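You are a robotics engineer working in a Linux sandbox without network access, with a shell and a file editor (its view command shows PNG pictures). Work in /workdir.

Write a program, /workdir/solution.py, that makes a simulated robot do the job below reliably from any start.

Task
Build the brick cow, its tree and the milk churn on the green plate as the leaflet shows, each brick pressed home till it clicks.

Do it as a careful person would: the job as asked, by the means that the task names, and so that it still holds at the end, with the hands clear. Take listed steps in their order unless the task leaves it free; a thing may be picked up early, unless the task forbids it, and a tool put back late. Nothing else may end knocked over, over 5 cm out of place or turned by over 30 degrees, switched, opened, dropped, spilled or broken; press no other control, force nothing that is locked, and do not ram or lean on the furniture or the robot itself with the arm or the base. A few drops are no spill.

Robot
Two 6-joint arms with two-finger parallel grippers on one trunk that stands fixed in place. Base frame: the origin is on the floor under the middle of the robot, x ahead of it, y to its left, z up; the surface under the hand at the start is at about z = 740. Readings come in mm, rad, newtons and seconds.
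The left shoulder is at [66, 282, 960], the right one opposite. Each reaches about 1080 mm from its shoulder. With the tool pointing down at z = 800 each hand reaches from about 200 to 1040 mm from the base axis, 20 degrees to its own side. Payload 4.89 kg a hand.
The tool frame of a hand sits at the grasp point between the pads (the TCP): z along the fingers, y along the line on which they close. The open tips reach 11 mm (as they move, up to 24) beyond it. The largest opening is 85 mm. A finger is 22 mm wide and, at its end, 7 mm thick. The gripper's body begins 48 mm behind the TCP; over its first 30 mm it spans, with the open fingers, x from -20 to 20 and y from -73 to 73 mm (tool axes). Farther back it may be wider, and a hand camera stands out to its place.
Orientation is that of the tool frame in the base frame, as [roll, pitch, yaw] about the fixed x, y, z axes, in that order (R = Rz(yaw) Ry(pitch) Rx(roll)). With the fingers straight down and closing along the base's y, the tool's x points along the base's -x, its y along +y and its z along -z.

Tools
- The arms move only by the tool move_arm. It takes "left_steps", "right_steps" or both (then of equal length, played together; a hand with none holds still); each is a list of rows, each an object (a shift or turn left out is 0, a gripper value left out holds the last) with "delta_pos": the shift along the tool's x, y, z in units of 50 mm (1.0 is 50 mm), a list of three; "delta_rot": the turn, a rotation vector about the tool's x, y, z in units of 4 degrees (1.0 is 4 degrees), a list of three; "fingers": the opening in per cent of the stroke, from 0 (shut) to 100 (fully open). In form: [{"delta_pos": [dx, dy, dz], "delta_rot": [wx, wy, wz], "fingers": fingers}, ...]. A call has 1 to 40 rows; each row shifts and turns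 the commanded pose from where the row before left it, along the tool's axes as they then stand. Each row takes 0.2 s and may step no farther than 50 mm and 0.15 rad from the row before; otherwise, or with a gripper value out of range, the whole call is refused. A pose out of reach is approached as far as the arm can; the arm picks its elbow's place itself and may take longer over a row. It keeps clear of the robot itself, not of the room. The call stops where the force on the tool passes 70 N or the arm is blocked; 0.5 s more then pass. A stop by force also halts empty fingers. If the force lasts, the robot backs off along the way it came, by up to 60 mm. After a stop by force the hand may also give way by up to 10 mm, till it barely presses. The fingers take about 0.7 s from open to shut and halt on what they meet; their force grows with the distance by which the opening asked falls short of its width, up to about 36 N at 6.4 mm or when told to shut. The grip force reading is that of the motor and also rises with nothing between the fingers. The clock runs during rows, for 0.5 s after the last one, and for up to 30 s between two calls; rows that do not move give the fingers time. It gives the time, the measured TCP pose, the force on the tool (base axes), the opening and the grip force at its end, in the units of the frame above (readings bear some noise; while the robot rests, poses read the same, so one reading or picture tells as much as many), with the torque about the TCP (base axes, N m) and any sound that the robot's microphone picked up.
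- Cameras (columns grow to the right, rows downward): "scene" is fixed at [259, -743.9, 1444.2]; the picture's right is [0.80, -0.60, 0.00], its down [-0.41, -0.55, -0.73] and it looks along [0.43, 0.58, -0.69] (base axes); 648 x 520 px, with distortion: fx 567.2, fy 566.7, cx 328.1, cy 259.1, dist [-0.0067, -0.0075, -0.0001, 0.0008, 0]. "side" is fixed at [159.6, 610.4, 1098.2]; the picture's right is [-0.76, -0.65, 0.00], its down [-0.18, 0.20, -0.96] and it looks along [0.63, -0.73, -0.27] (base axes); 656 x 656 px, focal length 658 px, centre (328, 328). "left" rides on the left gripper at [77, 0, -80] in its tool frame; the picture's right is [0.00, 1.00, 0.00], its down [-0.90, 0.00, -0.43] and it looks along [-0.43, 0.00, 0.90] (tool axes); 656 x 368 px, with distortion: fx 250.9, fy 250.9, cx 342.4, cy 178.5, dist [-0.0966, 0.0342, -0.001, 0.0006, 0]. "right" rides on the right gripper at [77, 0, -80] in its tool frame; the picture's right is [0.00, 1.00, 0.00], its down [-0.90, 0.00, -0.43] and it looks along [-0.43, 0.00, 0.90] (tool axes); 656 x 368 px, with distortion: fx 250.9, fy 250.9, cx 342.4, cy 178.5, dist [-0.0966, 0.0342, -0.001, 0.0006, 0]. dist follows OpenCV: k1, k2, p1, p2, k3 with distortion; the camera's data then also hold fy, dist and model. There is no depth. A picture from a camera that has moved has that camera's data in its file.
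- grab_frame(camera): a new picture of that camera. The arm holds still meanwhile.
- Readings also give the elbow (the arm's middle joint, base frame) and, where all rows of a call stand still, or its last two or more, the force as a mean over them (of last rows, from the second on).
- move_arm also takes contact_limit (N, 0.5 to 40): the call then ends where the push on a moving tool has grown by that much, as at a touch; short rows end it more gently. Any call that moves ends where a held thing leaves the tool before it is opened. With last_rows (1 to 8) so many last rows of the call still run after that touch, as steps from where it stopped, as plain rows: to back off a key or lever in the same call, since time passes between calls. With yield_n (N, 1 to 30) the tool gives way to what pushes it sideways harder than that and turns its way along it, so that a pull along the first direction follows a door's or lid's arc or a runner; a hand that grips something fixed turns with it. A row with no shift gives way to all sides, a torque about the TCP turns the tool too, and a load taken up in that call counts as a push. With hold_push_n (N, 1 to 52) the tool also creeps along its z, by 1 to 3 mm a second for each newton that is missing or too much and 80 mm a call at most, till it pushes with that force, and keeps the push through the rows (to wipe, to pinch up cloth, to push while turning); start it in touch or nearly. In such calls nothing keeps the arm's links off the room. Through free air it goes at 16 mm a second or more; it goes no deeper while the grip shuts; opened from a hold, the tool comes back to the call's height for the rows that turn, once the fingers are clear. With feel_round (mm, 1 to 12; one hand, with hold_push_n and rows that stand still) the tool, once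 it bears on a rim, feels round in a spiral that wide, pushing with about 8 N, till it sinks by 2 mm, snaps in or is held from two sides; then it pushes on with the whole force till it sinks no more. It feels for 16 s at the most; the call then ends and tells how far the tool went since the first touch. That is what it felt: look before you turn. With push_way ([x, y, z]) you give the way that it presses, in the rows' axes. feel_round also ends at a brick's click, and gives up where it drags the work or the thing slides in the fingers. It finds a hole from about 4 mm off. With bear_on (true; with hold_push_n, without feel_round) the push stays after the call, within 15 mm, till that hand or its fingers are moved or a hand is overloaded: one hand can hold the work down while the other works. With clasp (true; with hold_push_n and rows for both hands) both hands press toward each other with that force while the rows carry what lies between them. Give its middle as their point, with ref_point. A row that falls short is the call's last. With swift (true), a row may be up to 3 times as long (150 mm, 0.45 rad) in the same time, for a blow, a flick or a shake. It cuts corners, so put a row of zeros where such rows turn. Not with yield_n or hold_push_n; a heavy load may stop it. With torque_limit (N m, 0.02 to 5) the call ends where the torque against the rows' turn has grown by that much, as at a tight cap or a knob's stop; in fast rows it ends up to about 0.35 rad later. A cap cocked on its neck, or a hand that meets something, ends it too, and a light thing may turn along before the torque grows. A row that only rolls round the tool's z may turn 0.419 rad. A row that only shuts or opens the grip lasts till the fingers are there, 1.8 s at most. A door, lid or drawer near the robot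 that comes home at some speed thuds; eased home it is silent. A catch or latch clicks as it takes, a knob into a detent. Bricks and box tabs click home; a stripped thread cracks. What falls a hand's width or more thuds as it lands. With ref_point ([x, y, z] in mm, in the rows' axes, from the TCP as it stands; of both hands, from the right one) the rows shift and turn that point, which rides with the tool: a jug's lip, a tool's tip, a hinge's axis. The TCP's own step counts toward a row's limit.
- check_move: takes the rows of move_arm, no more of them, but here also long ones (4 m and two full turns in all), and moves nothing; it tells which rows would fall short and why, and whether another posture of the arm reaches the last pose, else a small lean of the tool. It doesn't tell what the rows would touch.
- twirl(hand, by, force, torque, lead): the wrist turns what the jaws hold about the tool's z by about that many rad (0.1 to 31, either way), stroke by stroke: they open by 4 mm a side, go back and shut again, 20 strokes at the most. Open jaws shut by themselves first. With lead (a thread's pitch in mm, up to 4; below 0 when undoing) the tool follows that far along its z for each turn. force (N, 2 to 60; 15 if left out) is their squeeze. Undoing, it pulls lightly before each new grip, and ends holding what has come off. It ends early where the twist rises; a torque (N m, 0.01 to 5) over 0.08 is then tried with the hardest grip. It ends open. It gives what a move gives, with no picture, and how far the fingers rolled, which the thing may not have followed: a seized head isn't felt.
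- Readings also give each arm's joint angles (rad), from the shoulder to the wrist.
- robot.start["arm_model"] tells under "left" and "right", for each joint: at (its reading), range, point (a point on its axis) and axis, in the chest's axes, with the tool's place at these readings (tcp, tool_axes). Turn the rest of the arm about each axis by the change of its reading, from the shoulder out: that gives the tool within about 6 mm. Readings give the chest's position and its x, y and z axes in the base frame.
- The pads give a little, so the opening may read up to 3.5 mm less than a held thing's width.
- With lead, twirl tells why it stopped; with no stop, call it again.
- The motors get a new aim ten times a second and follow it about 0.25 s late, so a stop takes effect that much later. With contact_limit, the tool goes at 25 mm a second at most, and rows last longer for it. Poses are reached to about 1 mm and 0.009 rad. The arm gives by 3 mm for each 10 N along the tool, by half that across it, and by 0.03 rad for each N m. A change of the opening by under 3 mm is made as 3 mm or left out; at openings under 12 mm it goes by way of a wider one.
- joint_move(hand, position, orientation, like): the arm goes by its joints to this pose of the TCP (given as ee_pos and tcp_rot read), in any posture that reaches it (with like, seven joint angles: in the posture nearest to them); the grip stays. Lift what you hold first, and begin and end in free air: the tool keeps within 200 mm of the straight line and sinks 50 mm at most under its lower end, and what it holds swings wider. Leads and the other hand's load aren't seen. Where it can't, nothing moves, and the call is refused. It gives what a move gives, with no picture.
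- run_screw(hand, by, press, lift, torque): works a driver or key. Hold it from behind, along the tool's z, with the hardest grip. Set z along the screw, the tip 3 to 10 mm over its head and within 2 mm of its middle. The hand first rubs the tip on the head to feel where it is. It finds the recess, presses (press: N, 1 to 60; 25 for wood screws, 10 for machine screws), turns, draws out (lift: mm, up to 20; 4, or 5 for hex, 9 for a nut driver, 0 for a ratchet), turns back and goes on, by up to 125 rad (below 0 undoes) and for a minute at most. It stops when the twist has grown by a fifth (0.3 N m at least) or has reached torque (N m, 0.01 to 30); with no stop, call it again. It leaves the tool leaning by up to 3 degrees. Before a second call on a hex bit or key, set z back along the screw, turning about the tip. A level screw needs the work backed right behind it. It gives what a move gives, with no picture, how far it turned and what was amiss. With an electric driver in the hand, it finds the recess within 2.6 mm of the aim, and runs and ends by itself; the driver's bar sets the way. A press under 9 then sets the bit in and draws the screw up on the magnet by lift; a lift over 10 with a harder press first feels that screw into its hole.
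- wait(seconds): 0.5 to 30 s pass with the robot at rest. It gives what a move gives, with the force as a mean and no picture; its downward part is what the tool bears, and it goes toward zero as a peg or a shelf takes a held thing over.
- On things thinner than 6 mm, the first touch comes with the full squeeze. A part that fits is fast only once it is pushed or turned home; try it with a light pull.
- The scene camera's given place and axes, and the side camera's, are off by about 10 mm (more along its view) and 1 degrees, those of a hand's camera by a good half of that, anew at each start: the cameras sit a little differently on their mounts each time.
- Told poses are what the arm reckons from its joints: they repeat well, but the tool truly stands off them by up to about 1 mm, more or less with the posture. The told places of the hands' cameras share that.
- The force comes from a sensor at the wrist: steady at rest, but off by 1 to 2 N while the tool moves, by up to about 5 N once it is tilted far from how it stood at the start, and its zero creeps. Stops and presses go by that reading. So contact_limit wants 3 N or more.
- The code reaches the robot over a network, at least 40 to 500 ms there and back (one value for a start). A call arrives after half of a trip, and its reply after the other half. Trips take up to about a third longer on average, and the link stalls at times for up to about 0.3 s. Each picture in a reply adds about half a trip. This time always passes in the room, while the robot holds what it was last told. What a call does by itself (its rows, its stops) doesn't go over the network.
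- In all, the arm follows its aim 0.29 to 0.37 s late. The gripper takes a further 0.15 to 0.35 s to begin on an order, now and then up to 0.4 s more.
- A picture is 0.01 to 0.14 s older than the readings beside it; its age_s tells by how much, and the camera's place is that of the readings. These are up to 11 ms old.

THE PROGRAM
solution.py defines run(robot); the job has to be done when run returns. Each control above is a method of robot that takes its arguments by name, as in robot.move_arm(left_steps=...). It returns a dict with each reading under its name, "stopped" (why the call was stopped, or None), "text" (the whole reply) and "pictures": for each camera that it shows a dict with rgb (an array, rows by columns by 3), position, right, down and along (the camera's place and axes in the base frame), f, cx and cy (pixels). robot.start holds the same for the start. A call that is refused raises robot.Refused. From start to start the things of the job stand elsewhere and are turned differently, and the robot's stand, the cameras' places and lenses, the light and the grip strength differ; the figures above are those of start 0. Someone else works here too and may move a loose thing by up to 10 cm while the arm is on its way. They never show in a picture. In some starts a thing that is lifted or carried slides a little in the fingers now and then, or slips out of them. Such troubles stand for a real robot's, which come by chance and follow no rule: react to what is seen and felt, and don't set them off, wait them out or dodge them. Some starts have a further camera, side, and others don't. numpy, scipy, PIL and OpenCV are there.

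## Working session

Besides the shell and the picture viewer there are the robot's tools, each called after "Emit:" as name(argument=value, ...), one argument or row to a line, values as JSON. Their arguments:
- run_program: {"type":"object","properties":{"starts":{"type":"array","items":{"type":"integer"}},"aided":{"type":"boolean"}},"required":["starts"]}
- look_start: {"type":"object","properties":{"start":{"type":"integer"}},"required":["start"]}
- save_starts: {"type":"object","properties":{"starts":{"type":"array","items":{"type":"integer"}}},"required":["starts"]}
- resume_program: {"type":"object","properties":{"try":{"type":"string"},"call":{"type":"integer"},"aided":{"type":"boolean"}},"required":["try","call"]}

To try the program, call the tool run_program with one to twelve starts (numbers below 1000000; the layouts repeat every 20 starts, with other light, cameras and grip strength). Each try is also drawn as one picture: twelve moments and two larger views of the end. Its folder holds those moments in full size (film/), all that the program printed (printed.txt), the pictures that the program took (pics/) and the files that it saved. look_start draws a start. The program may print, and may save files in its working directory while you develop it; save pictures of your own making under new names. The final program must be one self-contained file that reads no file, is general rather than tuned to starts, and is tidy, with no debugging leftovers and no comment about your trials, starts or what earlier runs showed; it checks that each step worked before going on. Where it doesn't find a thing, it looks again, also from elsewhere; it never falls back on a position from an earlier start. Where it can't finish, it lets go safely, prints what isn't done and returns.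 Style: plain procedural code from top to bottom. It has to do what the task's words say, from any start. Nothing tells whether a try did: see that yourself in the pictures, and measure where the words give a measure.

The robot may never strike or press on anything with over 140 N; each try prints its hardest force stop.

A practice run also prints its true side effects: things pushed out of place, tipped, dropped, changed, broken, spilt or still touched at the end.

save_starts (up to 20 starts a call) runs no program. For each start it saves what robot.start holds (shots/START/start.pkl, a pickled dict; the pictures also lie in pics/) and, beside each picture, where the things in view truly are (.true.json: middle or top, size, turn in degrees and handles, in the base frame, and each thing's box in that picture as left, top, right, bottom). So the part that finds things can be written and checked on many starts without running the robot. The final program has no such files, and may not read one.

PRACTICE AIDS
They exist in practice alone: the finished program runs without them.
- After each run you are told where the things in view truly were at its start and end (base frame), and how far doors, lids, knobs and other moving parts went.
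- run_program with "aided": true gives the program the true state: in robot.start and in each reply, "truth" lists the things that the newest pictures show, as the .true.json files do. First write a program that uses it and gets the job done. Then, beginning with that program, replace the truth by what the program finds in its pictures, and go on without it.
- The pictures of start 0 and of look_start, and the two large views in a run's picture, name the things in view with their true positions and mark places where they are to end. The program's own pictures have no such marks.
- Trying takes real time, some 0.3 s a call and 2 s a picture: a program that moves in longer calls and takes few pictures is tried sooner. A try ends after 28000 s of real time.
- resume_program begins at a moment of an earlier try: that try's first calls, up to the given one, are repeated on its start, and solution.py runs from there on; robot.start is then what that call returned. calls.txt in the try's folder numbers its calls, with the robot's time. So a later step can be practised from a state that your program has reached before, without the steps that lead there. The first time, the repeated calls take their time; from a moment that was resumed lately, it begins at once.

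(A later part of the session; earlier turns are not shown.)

Emit:
run_program(
  starts=[20,22,23,24,25,34],
  aided=true,
)

```text
start 20: the program ran to its end; ended at 1309 s after 765 calls; force stops 0; side effects: none; picture: runs/020_start20/film.png
truly, at the start (base frame, mm): green base plate middle [662.0, -116.0, 745.0], turned 34.0 degrees; black two-by-two brick middle [726.0, 323.0, 752.0], turned -10.0 degrees; black two-by-two brick middle [663.0, -407.0, 752.0], turned -46.0 degrees; white two-by-two brick middle [694.0, -486.0, 752.0], turned 137.0 degrees; white two-by-two brick middle [917.0, 185.0, 752.0], turned 135.0 degrees; white two-by-six brick middle [937.0, 48.0, 752.0], turned 92.0 degrees; brown two-by-two brick middle [727.0, 46.0, 752.0], turned 88.0 degrees; white two-by-two brick middle [590.0, 152.0, 752.0], turned -167.0 degrees; brown two-by-three brick middle [675.0, 220.0, 752.0], turned 168.0 degrees; white two-by-four building plate middle [803.0, 44.0, 745.0], turned -130.0 degrees; red two-by-three brick middle [637.0, 55.0, 752.0], turned 40.0 degrees; white two-by-four brick middle [661.0, -343.0, 752.0], turned -171.0 degrees; brown two-by-four brick middle [829.0, 183.0, 752.0], turned 179.0 degrees; pink two-by-two sloped brick middle [626.0, -562.0, 752.0], turned 172.0 degrees; yellow round brick middle [570.0, -513.0, 752.0], turned 98.0 degrees; yellow round brick middle [720.0, -266.0, 752.0], turned 82.0 degrees
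truly, at the end (base frame, mm): green base plate middle [716.0, -147.0, 745.0], turned 38.0 degrees; black two-by-two brick middle [709.0, -112.0, 758.0], turned -52.0 degrees; black two-by-two brick middle [760.0, -73.0, 758.0], turned 38.0 degrees; white two-by-two brick middle [709.0, -112.0, 777.0], turned -142.0 degrees; white two-by-two brick middle [735.0, -93.0, 816.0], turned -142.0 degrees; white two-by-six brick middle [735.0, -93.0, 797.0], turned -142.0 degrees; brown two-by-two brick middle [760.0, -73.0, 816.0], turned 38.0 degrees; white two-by-two brick middle [760.0, -73.0, 777.0], turned 128.0 degrees; brown two-by-three brick middle [703.0, -117.0, 816.0], turned -142.0 degrees; white two-by-four building plate middle [747.0, -83.0, 829.0], turned -142.0 degrees; red two-by-three brick middle [703.0, -117.0, 835.0], turned -142.0 degrees; white two-by-four brick middle [697.0, -122.0, 854.0], turned -142.0 degrees; brown two-by-four brick middle [709.0, -113.0, 874.0], turned 128.0 degrees; pink two-by-two sloped brick middle [684.0, -132.0, 873.0], turned -142.0 degrees; yellow round brick middle [688.0, -99.0, 893.0], turned 127.0 degrees; yellow round brick middle [718.0, -137.0, 893.0], turned 77.0 degrees
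90|154 !FAULT aim off 2.35
111|183 !no click black 2x2
122|199 !no click from above black 2x2
153|250 !FAULT aim off 2.34
163|265 !no click black 2x2
174|281 !no click from above black 2x2
251|416 !FAULT crowded white 2x6 red 2x3
304|511 !FAULT dragged plate to [717.71 -146.43 738.86 0.06 -0.03 -142.09]
313|525 !put back brown 2x2
330|551 !plate found [717.00 -146.00 739.72 -0.00 -0.00 -142.32]
339|568 !FAULT aim off 1.50
352|587 !no click brown 2x2
364|604 !no click from above brown 2x2
392|643 !no click brown 2x2
562|919 !FAULT wrong lean
634|1050 !put back grey round
688|1160 !put back lime 4x4 plate
702|1191 !put back lime 4x4 plate
716|1222 !put back lime 4x4 plate
The cow, the tree and the churn are built.
calls 766 real s 709

start 22: the program ran to its end; ended at 1429 s after 749 calls; force stops 0; side effects: none; picture: runs/020_start22/film.png
truly, at the start (base frame, mm): green base plate middle [739.0, -240.0, 745.0], turned 5.0 degrees; black two-by-two brick middle [533.0, -205.0, 752.0], turned 116.0 degrees; black two-by-two brick middle [473.0, -107.0, 752.0], turned 135.0 degrees; white two-by-two brick middle [772.0, -89.0, 752.0], turned 75.0 degrees; white two-by-two brick middle [703.0, -8.0, 752.0], turned 46.0 degrees; white two-by-six brick middle [592.0, 134.0, 752.0], turned 64.0 degrees; brown two-by-two brick middle [650.0, 281.0, 752.0], turned -30.0 degrees; white two-by-two brick middle [501.0, 333.0, 752.0], turned -142.0 degrees; brown two-by-three brick middle [488.0, 50.0, 752.0], turned 133.0 degrees; white two-by-four building plate middle [572.0, -90.0, 745.0], turned 139.0 degrees; red two-by-three brick middle [670.0, -125.0, 752.0], turned 93.0 degrees; white two-by-four brick middle [577.0, -576.0, 752.0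], turned 67.0 degrees; brown two-by-four brick middle [775.0, 191.0, 752.0], turned 127.0 degrees; pink two-by-two sloped brick middle [521.0, -280.0, 752.0], turned -26.0 degrees; yellow round brick middle [497.0, -366.0, 752.0], turned 156.0 degrees; yellow round brick middle [748.0, -612.0, 752.0], turned -85.0 degrees
truly, at the end (base frame, mm): green base plate middle [766.0, -284.0, 745.0], turned 7.0 degrees; black two-by-two brick middle [842.0, -243.0, 758.0], turned 97.0 degrees; black two-by-two brick middle [778.0, -250.0, 758.0], turned 97.0 degrees; white two-by-two brick middle [778.0, -250.0, 777.0], turned 97.0 degrees; white two-by-two brick middle [842.0, -243.0, 777.0], turned 7.0 degrees; white two-by-six brick middle [810.0, -246.0, 797.0], turned 7.0 degrees; brown two-by-two brick middle [842.0, -242.0, 816.0], turned 7.0 degrees; white two-by-two brick middle [810.0, -246.0, 816.0], turned -173.0 degrees; brown two-by-three brick middle [770.0, -251.0, 816.0], turned -173.0 degrees; white two-by-four building plate middle [826.0, -244.0, 829.0], turned -173.0 degrees; red two-by-three brick middle [770.0, -251.0, 835.0], turned 7.0 degrees; white two-by-four brick middle [762.0, -252.0, 854.0], turned -173.0 degrees; brown two-by-four brick middle [778.0, -250.0, 873.0], turned 97.0 degrees; pink two-by-two sloped brick middle [747.0, -254.0, 874.0], turned -173.0 degrees; yellow round brick middle [773.0, -274.0, 893.0], turned -180.0 degrees; yellow round brick middle [767.0, -227.0, 893.0], turned -52.0 degrees
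130|243 !put back white 2x2
169|314 !FAULT aim off 2.03
182|336 !firm up {'click': 4, 'pop': 2} 2
197|358 !firm up {'click': 4, 'pop': 2} 2
205|371 !firm up {'click': 5, 'pop': 2} 1
221|395 !firm up {'click': 5, 'pop': 2} 1
221|395 !no click white 2x2
232|412 !no click from above white 2x2
263|474 !FAULT crowded white 2x6 brown 2x4
306|565 !FAULT dragged plate to [765.06 -283.76 739.60 -0.17 -0.10 -172.73]
328|617 !put back brown 2x2
345|646 !plate found [764.00 -284.00 739.75 -0.00 -0.00 -172.76]
386|734 !put back white 2x2
451|858 !dropped red 2x3
451|858 !search [739.80 -185.80]
569|1077 !dropped pink slope
569|1077 !search [608.50 -268.30]
593|1122 !FAULT wrong lean
724|1377 !put back lime 2x2
The cow, the tree and the churn are built.
calls 750 real s 723

start 23: the program ran to its end; ended at 2256 s after 1507 calls; force stops 2, the hardest at 86 N; side effects: none; picture: runs/020_start23/film.png
truly, at the start (base frame, mm): green base plate middle [762.0, -158.0, 745.0], turned -93.0 degrees; black two-by-two brick middle [646.0, -135.0, 752.0], turned -118.0 degrees; black two-by-two brick middle [642.0, -304.0, 752.0], turned 130.0 degrees; white two-by-two brick middle [878.0, -377.0, 752.0], turned 23.0 degrees; white two-by-two brick middle [816.0, 83.0, 752.0], turned -141.0 degrees; white two-by-six brick middle [871.0, 302.0, 752.0], turned -167.0 degrees; brown two-by-two brick middle [892.0, 137.0, 752.0], turned 177.0 degrees; white two-by-two brick middle [922.0, 47.0, 752.0], turned -25.0 degrees; brown two-by-three brick middle [635.0, 47.0, 752.0], turned 73.0 degrees; white two-by-four building plate middle [631.0, 157.0, 745.0], turned -54.0 degrees; red two-by-three brick middle [731.0, 14.0, 752.0], turned -2.0 degrees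; white two-by-four brick middle [828.0, -577.0, 752.0], turned 51.0 degrees; brown two-by-four brick middle [734.0, 316.0, 752.0], turned 74.0 degrees; pink two-by-two sloped brick middle [625.0, -230.0, 752.0], turned 80.0 degrees; yellow round brick middle [891.0, -326.0, 752.0], turned -152.0 degrees; yellow round brick middle [731.0, -575.0, 752.0], turned 155.0 degrees
truly, at the end (base frame, mm): green base plate middle [694.0, 149.0, 745.0], turned -90.0 degrees; black two-by-two brick middle [662.0, 165.0, 758.0], turned -90.0 degrees; black two-by-two brick middle [662.0, 229.0, 758.0], turned 90.0 degrees; white two-by-two brick middle [662.0, 229.0, 777.0], turned 0.0 degrees; white two-by-two brick middle [662.0, 165.0, 777.0], turned -90.0 degrees; white two-by-six brick middle [662.0, 197.0, 797.0], turned 90.0 degrees; brown two-by-two brick middle [662.0, 229.0, 816.0], turned -180.0 degrees; white two-by-two brick middle [662.0, 197.0, 816.0], turned -90.0 degrees; brown two-by-three brick middle [662.0, 157.0, 816.0], turned 90.0 degrees; white two-by-four building plate middle [662.0, 213.0, 829.0], turned -90.0 degrees; red two-by-three brick middle [662.0, 157.0, 835.0], turned 90.0 degrees; white two-by-four brick middle [828.0, -577.0, 752.0], turned 51.0 degrees; brown two-by-four brick middle [740.0, 309.0, 752.0], turned 102.0 degrees; pink two-by-two sloped brick middle [625.0, -230.0, 752.0], turned 80.0 degrees; yellow round brick middle [891.0, -326.0, 752.0], turned -152.0 degrees; yellow round brick middle [731.0, -575.0, 752.0], turned 155.0 degrees
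ing white 2x4 plate [900.00 134.00 756.38] 4.18 misfit 20.31 centre [892.05 136.77 767.16] up [0.99 0.03 0.10] x [-0.11 0.11 0.99]
1294|1912 !righting left width 31.80 approach [0.00 -0.11 -0.99] release [0.48 0.52 -0.71] up [0.43 0.46 0.78] at [885.06 135.42 760.44]
1316|1948 !voted white 2x4 plate [908.00 154.00 748.38] 2.75
1328|1968 !lying white 2x4 plate [904.00 154.00 756.38] 4.01 misfit 19.36 centre [895.63 155.52 766.79] up [0.83 0.56 0.00] x [-0.18 0.25 0.95]
1328|1968 !righting left width 31.80 approach [-0.05 -0.39 -0.92] release [-0.16 -0.69 -0.71] up [-0.11 -0.48 0.87] at [898.12 142.09 756.24]
1347|1997 !voted white 2x4 plate [916.00 134.00 744.38] 2.72
1359|2017 !lying white 2x4 plate [908.00 138.00 756.38] 3.90 misfit 19.99 centre [901.27 137.78 768.29] up [0.85 -0.53 0.02] x [-0.18 -0.26 0.95]
1359|2017 !righting left width 31.80 approach [0.17 0.27 -0.95] release [0.16 -0.69 -0.71] up [0.15 -0.68 0.72] at [901.57 143.11 762.49]
1378|2043 !voted white 2x4 plate [924.00 158.00 744.38] 2.80
1390|2064 !lying white 2x4 plate [916.00 158.00 760.38] 3.84 misfit 17.98 centre [912.10 155.89 762.77] up [0.81 0.58 0.03] x [-0.22 0.25 0.94]
1390|2064 !righting left width 31.80 approach [-0.03 -0.41 -0.91] release [-0.15 -0.69 -0.71] up [-0.10 -0.46 0.88] at [898.22 141.93 755.46]
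1412|2104 !voted white 2x4 plate [912.00 110.00 748.38] 3.14
1424|2125 !lying white 2x4 plate [908.00 110.00 756.38] 4.13 misfit 17.75 centre [897.03 115.44 769.66] up [0.97 0.21 0.08] x [-0.14 0.30 0.94]
1424|2125 !righting left width 31.80 approach [0.06 -0.32 -0.95] release [0.39 0.59 -0.71] up [0.35 0.54 0.77] at [904.04 116.12 760.91]
1443|2154 !voted white 2x4 plate [916.00 94.00 744.38] 2.85
1455|2174 !lying white 2x4 plate [912.00 94.00 756.38] 3.68 misfit 16.81 centre [901.37 95.85 770.66] up [0.97 0.22 0.11] x [-0.16 0.22 0.96]
1455|2174 !righting left width 31.80 approach [0.05 -0.24 -0.97] release [0.38 0.59 -0.71] up [0.34 0.52 0.78] at [904.05 96.27 760.18]
1474|2201 !voted white 2x4 plate [920.00 78.00 748.38] 2.98
1486|2221 !lying white 2x4 plate [916.00 78.00 756.38] 3.92 misfit 16.77 centre [906.31 81.64 767.23] up [0.96 0.23 0.15] x [-0.22 0.28 0.93]
1486|2221 !righting left width 31.80 approach [0.06 -0.32 -0.95] release [0.39 0.59 -0.71] up [0.32 0.49 0.81] at [904.23 96.40 758.94]
Not done: white 2x4 plate, white 2x4, brown 2x4, pink slope, yellow round, yellow round, brown round, grey round, brown round, lime 4x4 plate, lime 2x2
calls 1508 real s 1219

start 24: the program ran to its end; ended at 1136 s after 773 calls; force stops 0; side effects: none; picture: runs/020_start24/film.png
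truly, at the start (base frame, mm): green base plate middle [558.0, -150.0, 745.0], turned -89.0 degrees; black two-by-two brick middle [698.0, -210.0, 752.0], turned 148.0 degrees; black two-by-two brick middle [451.0, -384.0, 752.0], turned -39.0 degrees; white two-by-two brick middle [427.0, -80.0, 752.0], turned 155.0 degrees; white two-by-two brick middle [675.0, -147.0, 752.0], turned -173.0 degrees; white two-by-six brick middle [495.0, 225.0, 752.0], turned 81.0 degrees; brown two-by-two brick middle [684.0, -10.0, 752.0], turned -132.0 degrees; white two-by-two brick middle [630.0, 69.0, 752.0], turned -178.0 degrees; brown two-by-three brick middle [692.0, 217.0, 752.0], turned -9.0 degrees; white two-by-four building plate middle [435.0, 388.0, 745.0], turned -142.0 degrees; red two-by-three brick middle [485.0, 47.0, 752.0], turned 178.0 degrees; white two-by-four brick middle [631.0, -324.0, 752.0], turned -10.0 degrees; brown two-by-four brick middle [518.0, 350.0, 752.0], turned 118.0 degrees; pink two-by-two sloped brick middle [599.0, -465.0, 752.0], turned 134.0 degrees; yellow round brick middle [531.0, -295.0, 752.0], turned 142.0 degrees; yellow round brick middle [589.0, -592.0, 752.0], turned 85.0 degrees
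truly, at the end (base frame, mm): green base plate middle [532.0, -125.0, 745.0], turned -80.0 degrees; black two-by-two brick middle [566.0, -136.0, 758.0], turned -171.0 degrees; black two-by-two brick middle [577.0, -199.0, 758.0], turned 10.0 degrees; white two-by-two brick middle [572.0, -167.0, 816.0], turned 99.0 degrees; white two-by-two brick middle [577.0, -199.0, 777.0], turned -171.0 degrees; white two-by-six brick middle [572.0, -167.0, 797.0], turned -81.0 degrees; brown two-by-two brick middle [577.0, -199.0, 816.0], turned -81.0 degrees; white two-by-two brick middle [567.0, -136.0, 777.0], turned -170.0 degrees; brown two-by-three brick middle [565.0, -128.0, 816.0], turned -81.0 degrees; white two-by-four building plate middle [575.0, -183.0, 829.0], turned 99.0 degrees; red two-by-three brick middle [566.0, -128.0, 835.0], turned 99.0 degrees; white two-by-four brick middle [564.0, -120.0, 854.0], turned 100.0 degrees; brown two-by-four brick middle [567.0, -136.0, 873.0], turned -171.0 degrees; pink two-by-two sloped brick middle [562.0, -104.0, 873.0], turned 100.0 degrees; yellow round brick middle [542.0, -132.0, 893.0], turned 61.0 degrees; yellow round brick middle [590.0, -124.0, 892.0], turned 125.0 degrees
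110|166 !FAULT aim off 1.53
121|180 !no click black 2x2
131|193 !no click from above black 2x2
150|216 !no click black 2x2
221|314 !FAULT crowded white 2x6 brown 2x4
326|478 !FAULT aim off 1.08
392|579 !FAULT dragged plate to [533.22 -125.77 739.84 0.06 0.16 99.47]
401|596 !put back brown 2x4
418|620 !plate found [533.00 -126.00 739.55 0.00 0.00 99.47]
459|680 !FAULT wrong lean
475|703 !firm up {'click': 13, 'pop': 1} 1
488|718 !firm up {'click': 13, 'pop': 1} 1
502|735 !firm up {'click': 13, 'pop': 1} 1
515|751 !firm up {'click': 13, 'pop': 1} 1
515|751 !no click pink slope
541|781 !firm up {'click': 13, 'pop': 1} 1
554|797 !firm up {'click': 13, 'pop': 1} 1
568|814 !firm up {'click': 13, 'pop': 1} 1
582|830 !firm up {'click': 13, 'pop': 1} 1
582|830 !no click pink slope
625|894 !dropped yellow round
625|894 !search [560.90 -198.50]
663|954 !put back brown round
The cow, the tree and the churn are built.
calls 774 real s 678

start 25: the program ran to its end; ended at 1383 s after 789 calls; force stops 0; side effects: none; picture: runs/020_start25/film.png
truly, at the start (base frame, mm): green base plate middle [845.0, -119.0, 745.0], turned -117.0 degrees; black two-by-two brick middle [707.0, -11.0, 752.0], turned 95.0 degrees; black two-by-two brick middle [820.0, -315.0, 752.0], turned 153.0 degrees; white two-by-two brick middle [757.0, -601.0, 752.0], turned -29.0 degrees; white two-by-two brick middle [672.0, 285.0, 752.0], turned -172.0 degrees; white two-by-six brick middle [960.0, 198.0, 752.0], turned -4.0 degrees; brown two-by-two brick middle [758.0, 78.0, 752.0], turned -80.0 degrees; white two-by-two brick middle [815.0, 126.0, 752.0], turned -14.0 degrees; brown two-by-three brick middle [817.0, 245.0, 752.0], turned 65.0 degrees; white two-by-four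 building plate middle [836.0, 378.0, 745.0], turned 107.0 degrees; red two-by-three brick middle [894.0, 92.0, 752.0], turned 53.0 degrees; white two-by-four brick middle [742.0, -305.0, 752.0], turned 5.0 degrees; brown two-by-four brick middle [646.0, 111.0, 752.0], turned -33.0 degrees; pink two-by-two sloped brick middle [888.0, -270.0, 752.0], turned -111.0 degrees; yellow round brick middle [674.0, -456.0, 752.0], turned -172.0 degrees; yellow round brick middle [723.0, -460.0, 752.0], turned -91.0 degrees
truly, at the end (base frame, mm): green base plate middle [820.0, -148.0, 745.0], turned -117.0 degrees; black two-by-two brick middle [829.0, -62.0, 758.0], turned 63.0 degrees; black two-by-two brick middle [799.0, -119.0, 758.0], turned 153.0 degrees; white two-by-two brick middle [829.0, -62.0, 777.0], turned -27.0 degrees; white two-by-two brick middle [815.0, -91.0, 816.0], turned -117.0 degrees; white two-by-six brick middle [814.0, -90.0, 797.0], turned -117.0 degrees; brown two-by-two brick middle [829.0, -62.0, 816.0], turned -117.0 degrees; white two-by-two brick middle [800.0, -119.0, 777.0], turned -27.0 degrees; brown two-by-three brick middle [796.0, -126.0, 816.0], turned 63.0 degrees; white two-by-four building plate middle [822.0, -76.0, 829.0], turned -117.0 degrees; red two-by-three brick middle [796.0, -126.0, 835.0], turned 63.0 degrees; white two-by-four brick middle [793.0, -133.0, 854.0], turned 63.0 degrees; brown two-by-four brick middle [801.0, -119.0, 873.0], turned -27.0 degrees; pink two-by-two sloped brick middle [889.0, -269.0, 752.0], turned -109.0 degrees; yellow round brick middle [674.0, -456.0, 752.0], turned -172.0 degrees; yellow round brick middle [723.0, -460.0, 752.0], turned -91.0 degrees
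02 !missed right [0.40 -0.70 -7.67 0.01 -0.01 0.00] [780.05 -156.18 901.34] [-2.70 -2.40 13.00]
616|1002 !put back pink slope
617|1009 !missed right [0.14 -1.49 8.16 0.01 -0.01 -0.01] [892.81 -254.00 813.98] [-0.50 0.40 -0.30]
633|1038 !missed right [-0.20 -0.97 -7.16 0.01 -0.01 -0.00] [780.09 -156.12 901.45] [-1.70 -1.90 13.20]
633|1038 !put back pink slope
634|1045 !missed right [-1.09 -1.51 7.23 0.01 -0.01 -0.00] [893.10 -253.76 813.82] [-0.30 0.50 -0.50]
650|1074 !missed right [0.54 -0.66 -6.77 0.00 -0.01 0.00] [780.91 -155.51 902.24] [-2.20 -2.00 12.00]
650|1074 !put back pink slope
651|1081 !missed right [-0.64 -0.67 6.43 0.01 -0.01 -0.01] [893.18 -253.71 814.52] [0.00 0.70 -0.30]
667|1110 !missed right [0.01 -0.35 -7.19 0.01 -0.01 -0.00] [781.54 -154.72 901.22] [-2.10 -2.30 13.30]
667|1110 !put back pink slope
668|1118 !missed right [-1.49 -1.14 7.76 0.01 -0.01 -0.00] [892.98 -253.98 813.66] [-0.10 0.60 -0.50]
684|1147 !missed right [0.76 -0.73 -7.03 0.00 -0.01 0.00] [782.32 -153.78 901.47] [-1.80 -2.00 13.00]
684|1147 !put back pink slope
685|1154 !missed right [-0.42 -1.48 5.90 0.01 -0.01 -0.00] [892.94 -254.20 813.80] [-0.20 0.50 -0.60]
701|1183 !missed right [0.59 -0.66 -6.82 0.01 -0.01 -0.00] [782.39 -153.87 900.98] [-2.00 -2.40 12.90]
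701|1183 !put back pink slope
702|1191 !missed right [-1.72 -2.34 7.25 0.01 -0.02 -0.00] [893.16 -253.49 813.46] [0.10 0.60 -0.50]
718|1220 !missed right [-0.13 -1.27 -5.86 0.01 -0.01 -0.00] [782.44 -153.24 901.05] [-1.90 -1.30 11.70]
718|1220 !put back pink slope
719|1228 !missed right [-1.08 -1.97 6.70 0.01 -0.02 -0.00] [893.10 -253.55 813.70] [0.10 0.10 -0.20]
735|1257 !missed right [0.40 -0.61 -6.81 0.01 -0.01 -0.01] [782.49 -151.76 902.09] [-1.20 -2.40 12.40]
735|1257 !put back pink slope
736|1264 !missed right [-1.19 -1.39 6.65 0.01 -0.02 0.01] [893.03 -254.05 814.34] [-0.50 0.20 -0.10]
752|1294 !missed right [0.50 -1.08 -6.98 0.00 -0.02 0.00] [783.36 -150.46 901.34] [-0.90 -1.40 13.20]
752|1294 !put back pink slope
753|1301 !missed right [-0.24 -1.97 6.26 0.01 -0.01 -0.01] [892.80 -254.24 813.77] [-0.40 0.40 -0.70]
767|1328 !put back pink slope
783|1363 !missed right [0.33 -0.89 -6.70 0.01 -0.01 0.00] [783.50 -150.17 901.71] [-0.90 -2.20 11.60]
783|1363 !put back pink slope
784|1370 !missed right [-0.56 -1.28 6.12 0.01 -0.01 -0.00] [893.10 -253.78 814.22] [-0.90 0.50 -1.00]
Not done: pink slope, yellow round, yellow round, brown round, grey round, brown round, lime 4x4 plate, lime 2x2
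calls 790 real s 750

start 34: the program ran to its end; ended at 1039 s after 664 calls; force stops 0; side effects: none; picture: runs/020_start34/film.png
truly, at the start (base frame, mm): green base plate middle [545.0, -100.0, 745.0], turned -174.0 degrees; black two-by-two brick middle [671.0, 230.0, 752.0], turned 113.0 degrees; black two-by-two brick middle [513.0, 75.0, 752.0], turned 76.0 degrees; white two-by-two brick middle [551.0, -319.0, 752.0], turned 172.0 degrees; white two-by-two brick middle [519.0, 372.0, 752.0], turned 96.0 degrees; white two-by-six brick middle [678.0, 81.0, 752.0], turned 14.0 degrees; brown two-by-two brick middle [570.0, 240.0, 752.0], turned 172.0 degrees; white two-by-two brick middle [482.0, 429.0, 752.0], turned -10.0 degrees; brown two-by-three brick middle [498.0, 231.0, 752.0], turned -162.0 degrees; white two-by-four building plate middle [426.0, 89.0, 745.0], turned 15.0 degrees; red two-by-three brick middle [585.0, 66.0, 752.0], turned -59.0 degrees; white two-by-four brick middle [457.0, -281.0, 752.0], turned -153.0 degrees; brown two-by-four brick middle [739.0, 218.0, 752.0], turned 78.0 degrees; pink two-by-two sloped brick middle [464.0, -487.0, 752.0], turned 105.0 degrees; yellow round brick middle [700.0, -305.0, 752.0], turned -95.0 degrees; yellow round brick middle [524.0, -496.0, 752.0], turned -155.0 degrees
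truly, at the end (base frame, mm): green base plate middle [544.0, -114.0, 745.0], turned -179.0 degrees; black two-by-two brick middle [560.0, -82.0, 758.0], turned 91.0 degrees; black two-by-two brick middle [624.0, -81.0, 758.0], turned 1.0 degrees; white two-by-two brick middle [592.0, -82.0, 816.0], turned -180.0 degrees; white two-by-two brick middle [624.0, -81.0, 777.0], turned 91.0 degrees; white two-by-six brick middle [592.0, -82.0, 797.0], turned 1.0 degrees; brown two-by-two brick middle [624.0, -82.0, 816.0], turned -179.0 degrees; white two-by-two brick middle [560.0, -82.0, 777.0], turned 1.0 degrees; brown two-by-three brick middle [552.0, -82.0, 816.0], turned -179.0 degrees; white two-by-four building plate middle [608.0, -82.0, 829.0], turned 1.0 degrees; red two-by-three brick middle [552.0, -82.0, 835.0], turned -179.0 degrees; white two-by-four brick middle [544.0, -82.0, 854.0], turned -179.0 degrees; brown two-by-four brick middle [560.0, -82.0, 873.0], turned 91.0 degrees; pink two-by-two sloped brick middle [528.0, -83.0, 873.0], turned -179.0 degrees; yellow round brick middle [553.0, -106.0, 893.0], turned -77.0 degrees; yellow round brick middle [552.0, -59.0, 893.0], turned -86.0 degrees
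114|183 !FAULT aim off 2.00
124|197 !no click black 2x2
135|211 !no click from above black 2x2
205|321 !FAULT crowded white 2x6 brown 2x4
362|560 !no click white 2x4 plate
383|590 !FAULT aim off 1.54
398|609 !no click white 2x4
411|625 !no click from above white 2x4
438|662 !FAULT dragged plate to [545.10 -113.76 740.33 -0.19 0.25 -179.20]
447|678 !put back brown 2x4
464|703 !plate found [545.00 -113.00 739.76 0.00 0.00 180.01]
497|760 !FAULT wrong lean
533|818 !FAULT aim off 1.75
541|828 !no click yellow round
541|828 !put back yellow round
The cow, the tree and the churn are built.
calls 665 real s 617
```

```bash
cd /workdir; grep -nE "PLAN|!|pop|passed its limit|thud|left the" runs/020_start23/trace.txt | sed 's/\.00\b//g; s/|[0-9]* / /' | cut -c1-150 | head -48 | tail -32
```

```text
143:325 !firm up {'click': 7, 'pop': 1} 1
148:333 !firm up {'click': 8, 'pop': 1} 0
149:333 PLAN 7 brown 2x3 left direct 0.89 at [635 48] grasp [8 -0 180.01] tilt 0
164:356 PLAN 8 red 2x3 left direct 3.36 at [732 14] grasp [0 0 90.01] tilt 0
180:379 PLAN 9 white 2x4 plate left direct 1.29 at [631 158] grasp [0 0 180.01] tilt 0
215:431 !firm up {'click': 10, 'pop': 1} 1
226:446 !firm up {'click': 10, 'pop': 1} 1
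238:462 !firm up {'click': 10, 'pop': 1} 1
250:478 !firm up {'click': 10, 'pop': 1} 1
251:478 !no click white 2x4 plate
275:510 reply pop None
278:513 !firm up {'click': 11, 'pop': 2} 1
289:528 !firm up {'click': 11, 'pop': 2} 1
298:540 reply pop None
300:541 reply pop, click, click None
301:543 !firm up {'click': 13, 'pop': 4} 1
310:555 reply pop None
313:558 !firm up {'click': 14, 'pop': 5} 1
314:558 !no click white 2x4 plate
324:571 reply pop None
327:574 !no click from above white 2x4 plate
328:574 PLAN 9 white 2x4 plate left direct 2.41 at [750.24 -42.13] grasp [0 0 180.01] tilt 0
333:583 !put back white 2x4 plate
335:584 !missed left [-0.67 3.81 -21.56 -0.01 -0.01 0] [759.77 89.98 809.53] [1.10 0.60 39.60]
336:585 reply None stopped in row 2 (left hand): the force on the tool passed its limit at 70 
341:593 !missed left [0.11 -0.68 4.09 -0 -0 -0] [839.10 169.80 845.20] [-0.20 0.50 -0.60]
342:593 !dropped white 2x4 plate
343:593 !search [838.50 169.90]
345:605 !voted white 2x4 plate [860 170 776.38] 5.16
346:617 !lying white 2x4 plate [848 166 804.38] 5.40 misfit 84.16 centre [838.69 183.40 800.41] up [0.83 0.16 -0.54] x [0.54 0.03 0.84]
348:669 !voted white 2x4 plate [796 238 776.38] 8.35
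349:681 !lying white 2x4 plate [792 202 812.38] 6.77 misfit 83.98 centre [788 191.11 800.62] up [0.68 -0.34 -0.65] x [0.31 -0.66 0.68]
```

```bash
cd /workdir && ls && wc -l src/*.py
```

```text
__pycache__
build.sh
dev
pics
runs
shots
solution.py
src
start0
  230 src/1_head.py
  140 src/2_arm.py
  326 src/3_see.py
  121 src/4_survey.py
  187 src/5_plan.py
  281 src/6_act.py
  249 src/7_fallen.py
   69 src/8_main.py
 1603 total
```

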